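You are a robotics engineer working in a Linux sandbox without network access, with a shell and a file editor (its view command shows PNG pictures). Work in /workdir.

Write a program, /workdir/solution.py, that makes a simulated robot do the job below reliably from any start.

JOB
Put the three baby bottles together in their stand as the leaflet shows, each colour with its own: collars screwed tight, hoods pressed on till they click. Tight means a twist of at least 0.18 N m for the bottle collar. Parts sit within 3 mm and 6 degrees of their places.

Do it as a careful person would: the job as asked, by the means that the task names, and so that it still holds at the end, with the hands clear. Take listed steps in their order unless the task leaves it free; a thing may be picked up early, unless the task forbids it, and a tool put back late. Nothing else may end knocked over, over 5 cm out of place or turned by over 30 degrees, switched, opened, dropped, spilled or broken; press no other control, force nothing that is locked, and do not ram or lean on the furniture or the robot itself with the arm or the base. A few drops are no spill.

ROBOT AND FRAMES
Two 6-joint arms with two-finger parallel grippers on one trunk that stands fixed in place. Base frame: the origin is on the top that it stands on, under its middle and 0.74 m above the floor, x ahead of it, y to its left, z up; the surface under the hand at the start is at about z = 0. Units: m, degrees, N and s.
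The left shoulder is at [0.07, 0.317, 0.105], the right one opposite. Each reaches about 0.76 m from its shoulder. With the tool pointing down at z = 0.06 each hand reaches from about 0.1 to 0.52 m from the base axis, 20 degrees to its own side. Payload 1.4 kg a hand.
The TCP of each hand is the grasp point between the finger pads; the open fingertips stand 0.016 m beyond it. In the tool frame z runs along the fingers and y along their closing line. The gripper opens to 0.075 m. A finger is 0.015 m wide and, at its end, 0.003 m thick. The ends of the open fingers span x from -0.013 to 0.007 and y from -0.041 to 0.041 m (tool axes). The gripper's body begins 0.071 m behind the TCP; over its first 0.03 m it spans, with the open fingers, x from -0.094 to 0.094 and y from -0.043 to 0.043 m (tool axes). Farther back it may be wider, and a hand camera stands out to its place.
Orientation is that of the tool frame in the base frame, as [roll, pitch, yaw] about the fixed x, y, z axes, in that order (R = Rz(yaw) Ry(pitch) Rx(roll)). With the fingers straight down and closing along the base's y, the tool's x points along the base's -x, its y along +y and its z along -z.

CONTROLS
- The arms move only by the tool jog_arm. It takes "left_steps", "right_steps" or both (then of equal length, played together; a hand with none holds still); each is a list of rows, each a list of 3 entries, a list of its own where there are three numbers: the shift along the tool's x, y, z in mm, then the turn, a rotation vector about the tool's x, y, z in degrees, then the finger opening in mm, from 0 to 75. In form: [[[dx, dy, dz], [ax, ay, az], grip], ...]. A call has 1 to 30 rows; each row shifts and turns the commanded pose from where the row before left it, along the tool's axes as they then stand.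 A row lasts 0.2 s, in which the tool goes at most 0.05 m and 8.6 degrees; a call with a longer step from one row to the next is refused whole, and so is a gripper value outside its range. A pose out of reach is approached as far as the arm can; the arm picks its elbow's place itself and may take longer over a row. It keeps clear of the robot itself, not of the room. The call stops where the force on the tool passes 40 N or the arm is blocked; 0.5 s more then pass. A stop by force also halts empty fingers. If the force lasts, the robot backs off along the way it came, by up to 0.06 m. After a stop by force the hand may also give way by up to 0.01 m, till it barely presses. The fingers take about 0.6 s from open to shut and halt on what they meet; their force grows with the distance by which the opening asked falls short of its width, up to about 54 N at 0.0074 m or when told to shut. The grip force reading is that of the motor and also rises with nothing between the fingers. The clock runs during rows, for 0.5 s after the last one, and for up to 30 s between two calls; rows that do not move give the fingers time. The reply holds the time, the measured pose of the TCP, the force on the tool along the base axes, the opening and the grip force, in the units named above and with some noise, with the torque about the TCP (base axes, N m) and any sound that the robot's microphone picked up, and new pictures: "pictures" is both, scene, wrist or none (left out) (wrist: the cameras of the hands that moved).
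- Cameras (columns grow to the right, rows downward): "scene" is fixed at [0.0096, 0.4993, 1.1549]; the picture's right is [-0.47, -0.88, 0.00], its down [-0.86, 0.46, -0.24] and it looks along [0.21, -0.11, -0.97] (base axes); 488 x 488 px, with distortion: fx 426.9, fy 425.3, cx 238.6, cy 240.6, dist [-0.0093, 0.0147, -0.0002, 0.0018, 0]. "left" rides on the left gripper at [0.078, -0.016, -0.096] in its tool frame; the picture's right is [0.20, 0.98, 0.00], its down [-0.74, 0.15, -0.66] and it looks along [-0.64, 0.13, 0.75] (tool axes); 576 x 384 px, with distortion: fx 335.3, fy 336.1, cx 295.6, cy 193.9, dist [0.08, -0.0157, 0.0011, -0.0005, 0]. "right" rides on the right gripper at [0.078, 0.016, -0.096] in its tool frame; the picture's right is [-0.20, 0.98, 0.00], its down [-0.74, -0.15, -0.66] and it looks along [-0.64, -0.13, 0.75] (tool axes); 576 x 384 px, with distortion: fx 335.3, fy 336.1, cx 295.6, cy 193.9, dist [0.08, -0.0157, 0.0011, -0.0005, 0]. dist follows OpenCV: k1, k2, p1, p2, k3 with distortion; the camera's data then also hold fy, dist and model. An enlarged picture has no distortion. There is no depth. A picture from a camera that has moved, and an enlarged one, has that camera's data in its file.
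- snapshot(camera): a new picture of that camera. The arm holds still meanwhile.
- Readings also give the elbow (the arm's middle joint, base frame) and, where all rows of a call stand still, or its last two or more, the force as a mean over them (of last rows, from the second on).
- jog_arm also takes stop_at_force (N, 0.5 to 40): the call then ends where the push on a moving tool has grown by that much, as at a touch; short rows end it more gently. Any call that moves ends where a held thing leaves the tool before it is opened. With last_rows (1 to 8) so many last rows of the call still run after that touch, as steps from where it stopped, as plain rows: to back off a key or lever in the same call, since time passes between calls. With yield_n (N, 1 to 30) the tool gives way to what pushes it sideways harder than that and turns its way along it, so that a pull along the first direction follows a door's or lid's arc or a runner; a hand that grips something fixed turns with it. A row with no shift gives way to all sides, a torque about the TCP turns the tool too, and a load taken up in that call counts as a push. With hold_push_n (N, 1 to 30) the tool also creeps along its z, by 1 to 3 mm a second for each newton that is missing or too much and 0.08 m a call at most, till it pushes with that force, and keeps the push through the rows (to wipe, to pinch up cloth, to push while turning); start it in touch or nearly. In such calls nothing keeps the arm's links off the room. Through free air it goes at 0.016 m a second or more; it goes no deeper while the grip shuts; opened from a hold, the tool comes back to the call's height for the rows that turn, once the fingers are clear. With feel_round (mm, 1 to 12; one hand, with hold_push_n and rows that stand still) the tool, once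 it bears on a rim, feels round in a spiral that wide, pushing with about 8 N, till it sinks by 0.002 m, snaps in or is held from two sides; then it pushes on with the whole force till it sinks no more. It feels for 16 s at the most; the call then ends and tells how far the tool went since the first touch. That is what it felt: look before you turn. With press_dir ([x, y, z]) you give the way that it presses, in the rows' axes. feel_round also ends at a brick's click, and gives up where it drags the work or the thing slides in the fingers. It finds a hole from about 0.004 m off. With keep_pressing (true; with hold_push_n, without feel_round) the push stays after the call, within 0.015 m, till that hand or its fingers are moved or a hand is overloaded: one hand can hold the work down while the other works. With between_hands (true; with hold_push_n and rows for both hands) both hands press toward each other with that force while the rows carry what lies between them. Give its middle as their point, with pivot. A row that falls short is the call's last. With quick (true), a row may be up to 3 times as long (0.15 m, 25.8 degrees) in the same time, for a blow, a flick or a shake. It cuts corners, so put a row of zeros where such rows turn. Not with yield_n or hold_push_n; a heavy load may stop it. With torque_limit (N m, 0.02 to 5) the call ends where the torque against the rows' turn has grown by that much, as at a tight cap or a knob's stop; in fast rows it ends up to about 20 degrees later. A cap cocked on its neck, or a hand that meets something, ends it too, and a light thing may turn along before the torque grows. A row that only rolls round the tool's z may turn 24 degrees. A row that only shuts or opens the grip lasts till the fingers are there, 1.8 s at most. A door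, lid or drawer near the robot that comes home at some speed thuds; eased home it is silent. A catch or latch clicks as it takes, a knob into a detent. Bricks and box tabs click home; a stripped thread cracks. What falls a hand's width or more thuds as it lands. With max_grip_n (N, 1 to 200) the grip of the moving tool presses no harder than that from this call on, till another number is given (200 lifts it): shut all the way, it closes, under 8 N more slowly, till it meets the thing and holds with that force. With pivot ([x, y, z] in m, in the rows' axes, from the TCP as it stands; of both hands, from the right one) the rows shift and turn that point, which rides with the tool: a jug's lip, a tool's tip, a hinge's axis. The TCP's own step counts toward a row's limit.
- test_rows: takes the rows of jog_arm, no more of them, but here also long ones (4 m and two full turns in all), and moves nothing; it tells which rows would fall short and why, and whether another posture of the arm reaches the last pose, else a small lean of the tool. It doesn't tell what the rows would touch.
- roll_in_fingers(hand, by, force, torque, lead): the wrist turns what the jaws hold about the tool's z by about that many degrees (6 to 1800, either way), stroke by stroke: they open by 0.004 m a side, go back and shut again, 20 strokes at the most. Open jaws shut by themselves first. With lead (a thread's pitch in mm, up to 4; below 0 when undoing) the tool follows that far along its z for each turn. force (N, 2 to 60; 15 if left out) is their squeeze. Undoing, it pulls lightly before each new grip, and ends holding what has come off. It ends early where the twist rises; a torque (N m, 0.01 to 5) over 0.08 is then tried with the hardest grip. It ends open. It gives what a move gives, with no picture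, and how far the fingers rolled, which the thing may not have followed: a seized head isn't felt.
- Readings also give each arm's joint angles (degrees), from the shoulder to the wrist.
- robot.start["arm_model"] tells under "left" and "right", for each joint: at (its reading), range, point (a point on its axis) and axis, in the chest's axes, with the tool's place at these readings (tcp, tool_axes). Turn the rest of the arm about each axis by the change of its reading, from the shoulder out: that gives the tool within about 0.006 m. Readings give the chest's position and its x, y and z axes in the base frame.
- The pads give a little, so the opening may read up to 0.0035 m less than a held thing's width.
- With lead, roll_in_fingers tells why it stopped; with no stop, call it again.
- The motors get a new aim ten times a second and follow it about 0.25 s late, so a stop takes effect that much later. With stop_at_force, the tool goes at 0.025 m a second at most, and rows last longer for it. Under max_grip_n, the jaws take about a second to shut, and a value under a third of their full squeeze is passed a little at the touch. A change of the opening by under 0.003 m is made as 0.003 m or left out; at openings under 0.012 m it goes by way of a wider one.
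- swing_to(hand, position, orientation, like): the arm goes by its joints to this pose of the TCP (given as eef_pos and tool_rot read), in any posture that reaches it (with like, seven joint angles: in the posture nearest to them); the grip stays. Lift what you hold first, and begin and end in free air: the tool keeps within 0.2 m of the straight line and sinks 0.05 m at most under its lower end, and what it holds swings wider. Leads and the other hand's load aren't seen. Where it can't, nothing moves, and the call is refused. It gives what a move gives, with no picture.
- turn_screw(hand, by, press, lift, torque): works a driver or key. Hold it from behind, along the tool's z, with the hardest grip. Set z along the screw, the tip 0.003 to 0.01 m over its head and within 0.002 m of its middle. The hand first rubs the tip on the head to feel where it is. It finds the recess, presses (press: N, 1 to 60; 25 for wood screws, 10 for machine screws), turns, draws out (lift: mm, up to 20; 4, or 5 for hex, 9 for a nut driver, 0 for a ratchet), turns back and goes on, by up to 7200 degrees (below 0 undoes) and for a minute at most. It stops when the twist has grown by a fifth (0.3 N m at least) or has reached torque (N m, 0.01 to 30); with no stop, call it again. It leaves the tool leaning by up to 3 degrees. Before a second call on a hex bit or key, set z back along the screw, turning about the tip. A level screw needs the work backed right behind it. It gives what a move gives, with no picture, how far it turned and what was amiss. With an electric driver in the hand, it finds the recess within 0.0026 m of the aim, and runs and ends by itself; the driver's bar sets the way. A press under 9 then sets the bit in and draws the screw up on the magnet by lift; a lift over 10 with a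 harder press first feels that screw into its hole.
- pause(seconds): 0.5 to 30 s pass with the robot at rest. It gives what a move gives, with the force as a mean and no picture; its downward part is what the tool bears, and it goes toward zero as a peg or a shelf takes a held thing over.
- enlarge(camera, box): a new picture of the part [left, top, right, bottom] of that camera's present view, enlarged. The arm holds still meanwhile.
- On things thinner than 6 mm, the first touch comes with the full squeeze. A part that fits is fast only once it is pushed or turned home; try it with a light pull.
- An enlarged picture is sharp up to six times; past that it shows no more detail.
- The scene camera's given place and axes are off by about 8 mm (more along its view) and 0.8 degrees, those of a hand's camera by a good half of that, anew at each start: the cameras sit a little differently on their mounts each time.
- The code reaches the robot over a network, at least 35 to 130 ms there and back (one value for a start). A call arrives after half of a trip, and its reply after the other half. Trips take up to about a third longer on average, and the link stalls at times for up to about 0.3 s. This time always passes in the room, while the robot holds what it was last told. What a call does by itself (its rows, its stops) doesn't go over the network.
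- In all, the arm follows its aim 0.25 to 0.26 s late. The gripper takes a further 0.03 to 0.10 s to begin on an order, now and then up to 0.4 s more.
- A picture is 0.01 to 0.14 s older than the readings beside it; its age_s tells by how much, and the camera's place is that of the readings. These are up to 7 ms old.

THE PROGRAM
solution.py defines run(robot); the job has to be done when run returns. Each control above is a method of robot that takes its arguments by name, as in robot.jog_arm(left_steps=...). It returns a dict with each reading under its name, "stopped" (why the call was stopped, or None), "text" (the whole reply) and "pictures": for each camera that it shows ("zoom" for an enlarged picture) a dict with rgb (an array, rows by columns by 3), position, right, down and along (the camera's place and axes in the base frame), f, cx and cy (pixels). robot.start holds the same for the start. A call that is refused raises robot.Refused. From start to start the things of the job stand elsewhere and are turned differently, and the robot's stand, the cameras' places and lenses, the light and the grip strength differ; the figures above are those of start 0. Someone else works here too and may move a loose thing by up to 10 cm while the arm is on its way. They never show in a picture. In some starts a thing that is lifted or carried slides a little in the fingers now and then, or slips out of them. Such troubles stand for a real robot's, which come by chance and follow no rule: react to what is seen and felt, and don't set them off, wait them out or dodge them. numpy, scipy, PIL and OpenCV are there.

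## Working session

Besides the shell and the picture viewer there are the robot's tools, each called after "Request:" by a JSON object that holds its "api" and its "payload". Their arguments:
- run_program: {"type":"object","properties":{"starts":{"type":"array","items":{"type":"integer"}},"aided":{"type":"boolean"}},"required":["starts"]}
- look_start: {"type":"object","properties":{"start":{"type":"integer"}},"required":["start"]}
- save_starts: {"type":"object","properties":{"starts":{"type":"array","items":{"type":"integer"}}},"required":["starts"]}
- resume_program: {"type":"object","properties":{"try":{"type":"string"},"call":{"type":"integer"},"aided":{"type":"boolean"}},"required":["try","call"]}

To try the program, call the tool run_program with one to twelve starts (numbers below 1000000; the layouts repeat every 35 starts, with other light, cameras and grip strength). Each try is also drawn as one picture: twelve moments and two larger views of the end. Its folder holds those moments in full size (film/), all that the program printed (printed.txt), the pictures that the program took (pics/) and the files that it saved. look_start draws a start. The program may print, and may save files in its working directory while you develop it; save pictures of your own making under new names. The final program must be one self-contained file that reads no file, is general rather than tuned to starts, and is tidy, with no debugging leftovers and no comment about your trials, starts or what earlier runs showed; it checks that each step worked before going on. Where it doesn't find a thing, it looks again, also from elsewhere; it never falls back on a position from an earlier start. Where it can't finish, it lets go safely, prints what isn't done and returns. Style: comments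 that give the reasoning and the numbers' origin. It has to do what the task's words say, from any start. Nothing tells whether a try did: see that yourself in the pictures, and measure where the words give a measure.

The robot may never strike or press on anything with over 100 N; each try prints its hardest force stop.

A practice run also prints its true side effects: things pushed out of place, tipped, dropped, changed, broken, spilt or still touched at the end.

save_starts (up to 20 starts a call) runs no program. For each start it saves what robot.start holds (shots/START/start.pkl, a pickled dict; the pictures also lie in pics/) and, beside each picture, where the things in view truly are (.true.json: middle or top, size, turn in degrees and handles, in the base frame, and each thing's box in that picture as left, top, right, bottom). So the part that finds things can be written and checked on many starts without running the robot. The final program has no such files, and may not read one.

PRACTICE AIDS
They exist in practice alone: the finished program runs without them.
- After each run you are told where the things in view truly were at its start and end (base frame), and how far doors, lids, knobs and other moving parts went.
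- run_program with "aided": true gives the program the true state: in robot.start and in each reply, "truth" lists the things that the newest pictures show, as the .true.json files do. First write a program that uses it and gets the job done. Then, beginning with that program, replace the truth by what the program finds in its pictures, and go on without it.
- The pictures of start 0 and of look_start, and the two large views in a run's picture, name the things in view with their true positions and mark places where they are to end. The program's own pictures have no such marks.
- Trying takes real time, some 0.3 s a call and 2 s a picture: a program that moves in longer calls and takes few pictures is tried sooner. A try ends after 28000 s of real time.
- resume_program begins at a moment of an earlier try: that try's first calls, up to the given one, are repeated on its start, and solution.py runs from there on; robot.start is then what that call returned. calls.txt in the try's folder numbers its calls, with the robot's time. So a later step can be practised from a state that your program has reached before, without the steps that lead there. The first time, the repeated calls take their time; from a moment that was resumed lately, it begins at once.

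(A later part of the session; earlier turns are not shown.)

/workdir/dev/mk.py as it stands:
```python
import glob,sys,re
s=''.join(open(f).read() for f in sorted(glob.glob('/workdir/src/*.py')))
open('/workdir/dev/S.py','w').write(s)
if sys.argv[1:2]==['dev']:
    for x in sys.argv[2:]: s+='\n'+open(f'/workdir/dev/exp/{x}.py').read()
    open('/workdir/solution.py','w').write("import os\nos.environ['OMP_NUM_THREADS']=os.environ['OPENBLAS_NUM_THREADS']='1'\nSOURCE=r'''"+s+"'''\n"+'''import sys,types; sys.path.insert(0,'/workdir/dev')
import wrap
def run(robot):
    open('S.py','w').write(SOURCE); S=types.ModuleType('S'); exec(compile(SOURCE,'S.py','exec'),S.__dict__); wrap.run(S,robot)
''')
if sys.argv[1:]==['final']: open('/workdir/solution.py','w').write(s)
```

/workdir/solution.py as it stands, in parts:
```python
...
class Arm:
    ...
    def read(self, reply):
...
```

View /workdir/v/a.png

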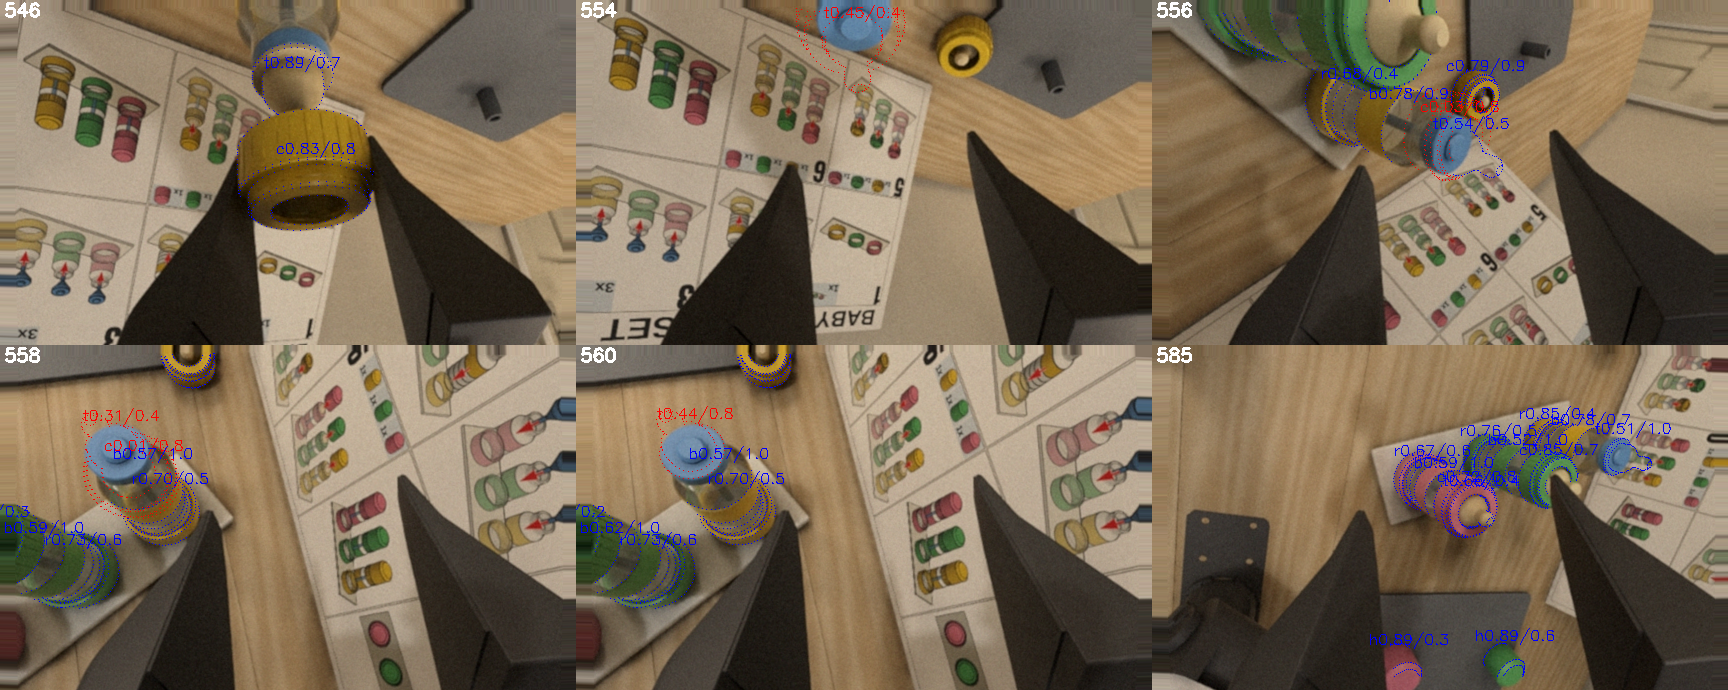

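```bash
cd /workdir && cat src/00_head.py src/10_kin.py src/17_hand.py src/18_faults.py src/40_plan.py
```

```text
"""Assembles three baby bottles in their stand: bottle, vent, teat, collar (screwed tight), hood (clicked).

The arms' readings are degrees off and their joints are soft, while the fits leave 1 to 2 mm. So
everything is steered by the hand cameras: the parts' known outlines are fitted to the pictures'
edges, and one Kalman filter learns from each fit both where the part is and how the arm is off.
One arm works at a time, the other is folded away. Each step is checked by sight, by the grip's
width, by torque or by sound; after trouble the program looks again and takes the step anew.

Lengths are in m and angles in rad unless a comment or `rad(...)` says otherwise.
"""

from collections import Counter, namedtuple
from contextlib import suppress
from copy import copy

import cv2
import numpy as np
from scipy.linalg import block_diag
from scipy.ndimage import map_coordinates
from scipy.optimize import least_squares
from scipy.spatial import ConvexHull
from scipy.spatial.transform import Rotation

rad, deg, norm = np.radians, np.degrees, np.linalg.norm
UP = np.array([0., 0., 1.])
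SIDES = ("left", "right")
CHANCE = np.random.default_rng(0)


class Trouble(Exception):
    """A step did not come out as it should; the caller looks again and tries anew."""


# ------------------------------------------------------------------------------ geometry

def unit(v):
    return v / np.maximum(norm(v, axis=-1, keepdims=True), 1e-12)


def about(axis, angle):
    """Rotation matrices round coordinate axis 0, 1 or 2."""
    angle = np.asarray(angle, float)
    i, j = (axis + 1) % 3, (axis + 2) % 3
    R = np.zeros(angle.shape + (3, 3))
    R[..., axis, axis] = 1
    R[..., i, i] = R[..., j, j] = np.cos(angle)
    R[..., j, i] = np.sin(angle)
    R[..., i, j] = -R[..., j, i]
    return R


def turn(vector):
    return Rotation.from_rotvec(vector).as_matrix()


def turn_of(R):
    return Rotation.from_matrix(R).as_rotvec()


def apply(R, v):
    return (R @ np.asarray(v)[..., None])[..., 0]


def angle_between(a, b):
    return np.arccos(np.clip(np.sum(a * b, -1), -1, 1))


def swing(a, b):
    """The least rotation that takes direction a to direction b."""
    return turn(unit(np.cross(a, b) + [0, 1e-9, 0]) * angle_between(a, b)[..., None])


def frame(axis):
    """The frame whose z is the axis and whose y is level."""
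    return about(2, np.arctan2(axis[..., 1], axis[..., 0])) @ about(1, angle_between(axis, UP))


def ramp(x, low, high):
    return np.clip((x - low) / (high - low), 0, 1)


def camera_pose(picture):
    axes = np.array([picture["right"], picture["down"], picture["along"]]).T
    return np.array(picture["position"]), turn(turn_of(axes))


# ------------------------------------------------------------------------------ kinematics
# Lengths and ranges are those of robot.start["arm_model"], with the angles counted so that
# both arms are alike: R = Rz(q0) Ry(q1 + q2 + q3) Rx(q4) Rz(q5).

BASE = {"left": np.array([.06, .3, 0]), "right": np.array([.06, -.3, 0])}
SHOULDER_OUT, SHOULDER_UP = .02, .105
UPPER_ARM, FOREARM, FOREARM_BEND, WRIST = .264, .25226, rad(13.76), .074
TCP = np.array([.044, 0, .1663])                    # from the wrist point, in tool axes
LOWEST = {"left": rad([-173, -88, 2, -88, -88, -118]), "right": rad([-148, -88, 2, -88, -88, -118])}
HIGHEST = {"left": rad([148, 118, 175, 88, 88, 118]), "right": rad([173, 118, 175, 88, 88, 118])}


def chain(foot, q):
    """A point on each joint's axis, the six axes and the tool's axes, for any stack of postures."""
    q = np.asarray(q)
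    heading = about(2, q[..., 0])
    pitch = q[..., 1] + q[..., 2] + q[..., 3]
    points = [foot + 0 * q[..., :3], foot + heading @ [SHOULDER_OUT, 0, SHOULDER_UP]]
    for length, lean in ((UPPER_ARM, q[..., 1]), (FOREARM, q[..., 1] + q[..., 2] - FOREARM_BEND),
                         (WRIST, pitch)):
        points.append(points[-1] + length * (heading @ about(1, lean))[..., 2])
    wrist = heading @ about(1, pitch)
    R = wrist @ about(0, q[..., 4]) @ about(2, q[..., 5])
    axes = [heading[..., 2]] + 3 * [heading[..., 1]] + [wrist[..., 0], R[..., 2]]
    return np.stack(points + points[-1:], -2), np.stack(axes, -2), R


def forward(foot, q):
    points, _, R = chain(foot, q)
    return points[..., 5, :] + R @ TCP, R


def inverse(foot, p, R):
    """The elbow-up posture for a tool pose; NaN where the wrist is out of reach."""
    w = p - R @ TCP - foot
    heading = np.arctan2(w[..., 1], w[..., 0])
    M = about(2, -heading) @ R
    pitch = np.arctan2(M[..., 0, 2], M[..., 2, 2]) % (2 * np.pi)
    r = np.hypot(w[..., 0], w[..., 1]) - SHOULDER_OUT - WRIST * np.sin(pitch)
    z = w[..., 2] - SHOULDER_UP - WRIST * np.cos(pitch)
    c = (r * r + z * z - UPPER_ARM ** 2 - FOREARM ** 2) / (2 * UPPER_ARM * FOREARM)
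    bend = np.where(abs(c) < 1, np.arccos(np.clip(c, -1, 1)), np.nan)
    lean = np.arctan2(r, z) - np.arctan2(FOREARM * np.sin(bend), UPPER_ARM + FOREARM * c)
    elbow = bend + FOREARM_BEND
    return np.stack([heading, lean, elbow, pitch - lean - elbow,
                     -np.arcsin(np.clip(M[..., 1, 2], -1, 1)),
                     np.arctan2(M[..., 1, 0], M[..., 1, 1])], -1)


def jacobian(foot, q, point):
    """How far a point that rides on the tool shifts (last axis) per turn of each joint."""
    points, axes, _ = chain(foot, q)
    return np.cross(axes, point[..., None, :] - points)


def weight_torque(q):
    """Torque of the arm's weight on each joint. The masses (kg) are rough ones for an arm of
    this size: they only give the sag its shape, its amount is fitted."""
    points, axes, R = chain(0, q)
    middles = (points[..., 1:5, :] + points[..., 2:, :]) / 2
    middles = np.concatenate([middles, (points[..., 5, :] + R @ [.005, 0, .07])[..., None, :]], -2)
    weights = -9.81 * np.array([1.47, .98, .47, .4, .7])
    carried = np.triu(np.ones((6, 6)))[:, 1:] * weights
    lever = carried @ middles - carried.sum(1)[:, None] * points
    return np.sum(axes * np.cross(lever, UP), -1)


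# ------------------------------------------------------------------------------ the hand's shape

# Sections through a finger in mm, from its outline in the hand's pictures: z, least and most x,
# and how far its inner and outer face lie beyond half the opening.
FINGER = np.array([(16, -5.1, 6, 0, 2.7), (9.4, -11.7, 6, 0, 3.9), (-10.9, -30.2, 6.1, .9, 7.5),
                   (-48.6, -66.2, 6, 3.6, 23.3), (-57, -90, 7, 3, 27)])


def finger_pieces():
    """A finger as two convex wedges."""
    corners = np.array([[(x1, y0, z), (x1, y1, z), (x0, y0, z), (x0, min(y0 + 3, y1), z)]
                        for z, x0, x1, y0, y1 in FINGER]) / 1000
    return [ConvexHull(piece.reshape(-1, 3)) for piece in (corners[:3], corners[2:])]


def finger_balls():
    balls = []
    for z in (14.5, 10.5, 5, -2, -10, -20, -33, -48, -59):
        x0, x1, y0, y1 = (np.interp(-z, -FINGER[:, 0], FINGER[:, i]) for i in (1, 2, 3, 4))
        r = (y1 - y0) / 2
        count = int((x1 - x0 - 2 * r) / max(5, 1.5 * r)) + 2
        balls += [(x, y0 + r, z, r) for x in np.linspace(x0 + r, x1 - r, count)]
    return np.array(balls) / 1000


FINGER_PIECES, FINGER_BALLS = finger_pieces(), finger_balls()
OPEN = .075


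def behind_fingers(eye, points, opening):
    """Which of the points the fingers hide from the eye; all in tool axes."""
    hidden = np.zeros(len(points), bool)
    for flip in ([1, 1, 1], [1, -1, 1]):
        for piece in FINGER_PIECES:
            normals, offsets = piece.equations[:, :3], piece.equations[:, 3] - .0008
            outside = normals @ (eye * flip - [0, opening / 2, 0]) + offsets
            rate = ((points - eye) * flip) @ normals.T
            cross = -outside / np.where(rate == 0, 1e-12, rate)
            enter, leave = np.where(rate < 0, cross, 0).max(1), np.where(rate >= 0, cross, 1).min(1)
            hidden |= enter < np.minimum(leave, 1)
    return hidden


def part_balls(part):
    return np.array([(*part.at(h / 1000), 1.1 * r / 1000) for r, low, high in BULK[part.kind]
                     for h in np.linspace(low + r / 2, high - r / 2, int((high - low) / max(r, 12)) + 1)])


def hand_balls(side, opening, load=None):
    """Fingers, body, camera stalk and whatever is held (a Thing in tool axes): rows x, y, z, r."""
    y = .016 if side == "right" else -.016
    finger = FINGER_BALLS + [0, opening / 2, 0, 0]
    balls = [finger, finger * [1, -1, 1, 1],
             [(x, s * .028, -.075, .018) for x in (-.078, -.044, -.01) for s in (-1, 0, 1)],
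             [(-.044, 0, z, .045) for z in (-.11, -.14, -.17)],
             [(.082, y, -.1, .019), (.055, y / 2, -.11, .016), (.025, 0, -.115, .018)]]
    return np.concatenate(balls + ([part_balls(load)] if load else []))


# ------------------------------------------------------------------------------ the arms' faults
# What separates an arm's readings from the truth, and the size to expect of each: the joints'
# zero offsets, their sag per N m, half their play, a rest that wanders as the posture changes,
# the shift and turn of the camera's mount, and a shift of the whole arm.

OFFSET, SAG, PLAY, WANDER, MOUNT_SHIFT, MOUNT_TURN, FOOT = (
    slice(a, b) for a, b in ((0, 6), (6, 12), (12, 18), (18, 24), (24, 27), (27, 30), (30, 33)))
FAULT_SPREAD = np.r_[rad([.5, .5, .5, 2.3, 2, 2.2]), rad([1e-3, .05, .07, .3, 1, 1e-3]), rad([.05] + [.03] * 5),
                     rad([.07, .07, .07, .12, .12, .12]), [.005] * 3, rad([.5] * 3), [.003] * 3]
USUAL_PLAY = rad([.11] + [.02] * 5)


def joint_error(motors, slack, faults):
    return (faults[..., OFFSET] + faults[..., SAG] * weight_torque(motors)
            + faults[..., PLAY] * slack + faults[..., WANDER])


def fault_covariance():
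    """The readings put the TCP within a few mm although the wrist is degrees off: so, with the
    tool upright in the middle of the arm's range, the shift makes up for the joints' errors."""
    middle = np.array([.34, 0, .13])
    q = inverse(0, middle, about(1, np.pi))
    mixing = np.diag(FAULT_SPREAD)
    mixing[FOOT] -= jacobian(0, q, middle).T @ (mixing[OFFSET] + weight_torque(q)[:, None] * mixing[SAG])
    return mixing @ mixing.T


# ------------------------------------------------------------------------------ keeping clear
# The hand is a heap of balls in tool axes, the things in the room are cylinders.

LINK = .045                                         # half the thickness of the arm's links
PARKED = {"left": rad([75, -25, 105, 80, 0, 0]), "right": rad([-75, -25, 105, 80, 0, 0])}     # folded, facing out


def link_balls(foot, q):
    """Both sides of the shoulder, points along the upper arm and the forearm, the wrist, and the motor
    that stands 9 cm out from it."""
    points, axes, _ = chain(foot, q)
    along = np.array([.25, .5, .75, 1])[:, None]
    balls = [points[..., 1:2, :] + [[-.02], [.02]] * axes[..., 1:2, :]]
    balls += [points[..., i, None, :] * (1 - along) + points[..., i + 1, None, :] * along for i in (1, 2)]
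    return np.concatenate(balls + [points[..., 4:5, :] - [[0], [.06]] * axes[..., 4:5, :]], -2)


def guarded(gap):
    """What a gap to the robot itself is worth: its own guard now and then stops a move up to 3 cm short."""
    return gap - .012 * ramp(gap, .006, .03)


class Room:
    """What an arm has to keep clear of: things, pegs (x, y), rods of the robot (end, end, radius), the
    leaflet (x of its foot, least and most y), the wall on the right (its y) and all below the floor."""

    def __init__(self, things, pegs=(), rods=(), leaflet=(np.inf, 0, 0), wall=-np.inf, floor=0):
        rows = [(*t.at((low + high) / 2000), *t.axis, r / 1000, (high - low) / 2000)
                for t in things for r, low, high in BULK[t.kind]]
        rows += [(*peg, PEG_TOP / 2, *UP, PEG_RADIUS + .002, PEG_TOP / 2) for peg in pegs]
        rows += [(*(a + b) / 2, *unit(b - a), r, norm(b - a) / 2) for a, b, r in rods]
        self.of_robot = np.arange(len(rows)) >= len(rows) - len(rods)
        self.solids, self.leaflet, self.wall, self.floor = np.array(rows), leaflet, wall, floor

    def gap(self, points, radii, most=.035):
        """The least free space (up to `most`) round each set of balls in a stack; not the floor's."""
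        x_foot, y_low, y_high = self.leaflet
        x, y, z = np.moveaxis(points, -1, 0)
        # The leaflet leans back by 30 degrees and is 0.27 m high; the back wall is 0.17 m behind its foot.
        gaps = np.maximum(np.maximum((x_foot - x) * .87 + z * .5, z - .28), np.maximum(y_low - y, y - y_high))
        gaps = np.minimum(gaps, np.minimum(x_foot + .15 - x, y - self.wall))
        gaps = np.minimum(gaps - radii, most).reshape(-1)
        flat, radii = points.reshape(-1, 3), np.broadcast_to(radii, x.shape).reshape(-1)
        reach = np.hypot(self.solids[:, 6], self.solids[:, 7]) + most + .012
        near = ((self.solids[:, :3] > flat.min(0) - LINK - reach[:, None])
                & (self.solids[:, :3] < flat.max(0) + LINK + reach[:, None])).all(1)
        solids, reach = self.solids[near], reach[near]
        apart = (flat * flat).sum(1)[:, None] - 2 * flat @ solids[:, :3].T + (solids[:, :3] ** 2).sum(1)
        i, j = np.nonzero(apart < (reach + radii[:, None]) ** 2)
        v, solid = flat[i] - solids[j, :3], solids[j]
        h = (v * solid[:, 3:6]).sum(1)
        out, over = np.sqrt(np.maximum(apart[i, j] - h * h, 0)) - solid[:, 6], abs(h) - solid[:, 7]
        d = np.minimum(np.maximum(out, over), 0) + np.hypot(np.maximum(out, 0), np.maximum(over, 0)) - radii[i]
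        np.minimum.at(gaps, i, np.where(self.of_robot[near][j], guarded(d), d))
        return gaps.reshape(x.shape).min(-1)

    def gap_at(self, foot, q, balls):
        """Free space round arm and hand in each of these postures, also to the floor and the arm itself."""
        if len(q) > 200:
            return np.r_[self.gap_at(foot, q[:200], balls), self.gap_at(foot, q[200:], balls)]
        p, R = forward(foot, q)
        hand, links = p[:, None] + balls[:, :3] @ R.swapaxes(1, 2), link_balls(foot, q)
        own = np.min([norm(hand - links[:, k, None], axis=-1) for k in range(5)], 0) - .05 - balls[:, 3]
        links = links[:, 4:]
        # The fingertips have to come down to the table; `ease` sees to it that they stay above.
        low = hand[..., 2] + .02 * (norm(balls[:, :3], axis=1) < .06)
        height = np.minimum((low - balls[:, 3]).min(1), links[..., 2].min(1) - LINK) - self.floor
        around = self.gap(np.concatenate([hand, links], 1), np.r_[balls[:, 3], [LINK] * links.shape[1]])
        return np.min([guarded(own).min(1), height, around], 0)


def steps_between(q0, q1, shift, angle):
    """Postures on the joints' straight way, no farther apart than a shift and a turn of the tool."""
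    fine = np.linspace(0, 1, 25)
    p, R = forward(0, q0 + fine[:, None] * (q1 - q0))
    cost = np.maximum(norm(np.diff(p, axis=0), axis=1) / shift,
                      norm(turn_of(R[:-1].swapaxes(1, 2) @ R[1:]), axis=1) / angle)
    cost = np.r_[0, np.cumsum(np.maximum(cost, abs(q1 - q0).max() / 24 / (1.5 * angle)) + 1e-9)]
    t = np.interp(np.linspace(0, cost[-1], int(cost[-1]) + 2), cost, fine)
    return q0 + t[1:, None] * (q1 - q0)


def route(arm, q1, room, margin=.025):
    """Corners of a way with `margin` of free space; near its ends, with what the ends have."""
    q0, foot, balls = arm.posture(), arm.foot(), arm.balls()
    ends = room.gap_at(foot, np.array([q0, q1]), balls)
    tips = forward(foot, np.array([q0, q1]))[0]

    def clear(a, b):
        q = steps_between(a, b, .015, .1)
        away = norm(forward(foot, q)[0][:, None] - tips, axis=-1)
        needed = np.minimum((ends - .002 + .2 * away).min(1), margin)
        return all((room.gap_at(foot, q[i::3], balls) >= needed[i::3]).all() for i in range(min(3, len(q))))

    if clear(q0, q1):
        return [q1]
    # Corners are drawn round the straight way, with the arm more or less folded and raised.
    along, folded, stray = CHANCE.uniform(size=(3, 1000, 1))
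    corners = q0 + np.clip(1.4 * along - .2, 0, 1) * (q1 - q0)
    corners += folded ** 2 * (PARKED[arm.side] - corners) * [0, 1, 1, .5, 0, 0]
    corners += stray * CHANCE.normal([0, -.2, -.15, -.1, 0, 0], [.25, .35, .35, .4, .25, .25], corners.shape)
    corners = corners[arm.leeway(corners) > .05]
    corners = corners[room.gap_at(foot, corners, balls) > margin]
    detours = norm(corners - q0, axis=1) + norm(corners - q1, axis=1)
    trees = [[q0]], [[q1]]                          # the free ways found so far from either end
    for q in corners[np.argsort(detours + CHANCE.exponential(.3, len(corners)))][:200]:
        ways = []
        for tree in trees:
            near = sorted(tree[1:], key=lambda way: norm(way[-1] - q) + .3 * len(way))[:2]
            ways.append(next((way + [q] for way in tree[:1] + near if clear(way[-1], q)), []))
            tree += [ways[-1]] * bool(ways[-1])
        if all(ways):
            return ways[0][1:] + ways[1][-2::-1]
    if margin > .02:
        return route(arm, q1, room, .012)
    raise Trouble(f"no free way for the {arm.side} arm")
```

```bash
cd /workdir && python3 dev/mk.py final && cp solution.py old/solution_run063.py && cp -r src old/src_ctx17 && wc solution.py && python3 -c "import ast;ast.parse(open('solution.py').read())" && grep -n -i -E "trace|debug|TODO|start [0-9]|run [0-9]|open\(" solution.py | head; ls runs | tail -5
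```

```text
  2329  16142 124493 solution.py
st_q.pkl
st_r.pkl
st_s.pkl
st_t.pkl
st_u.pkl
```

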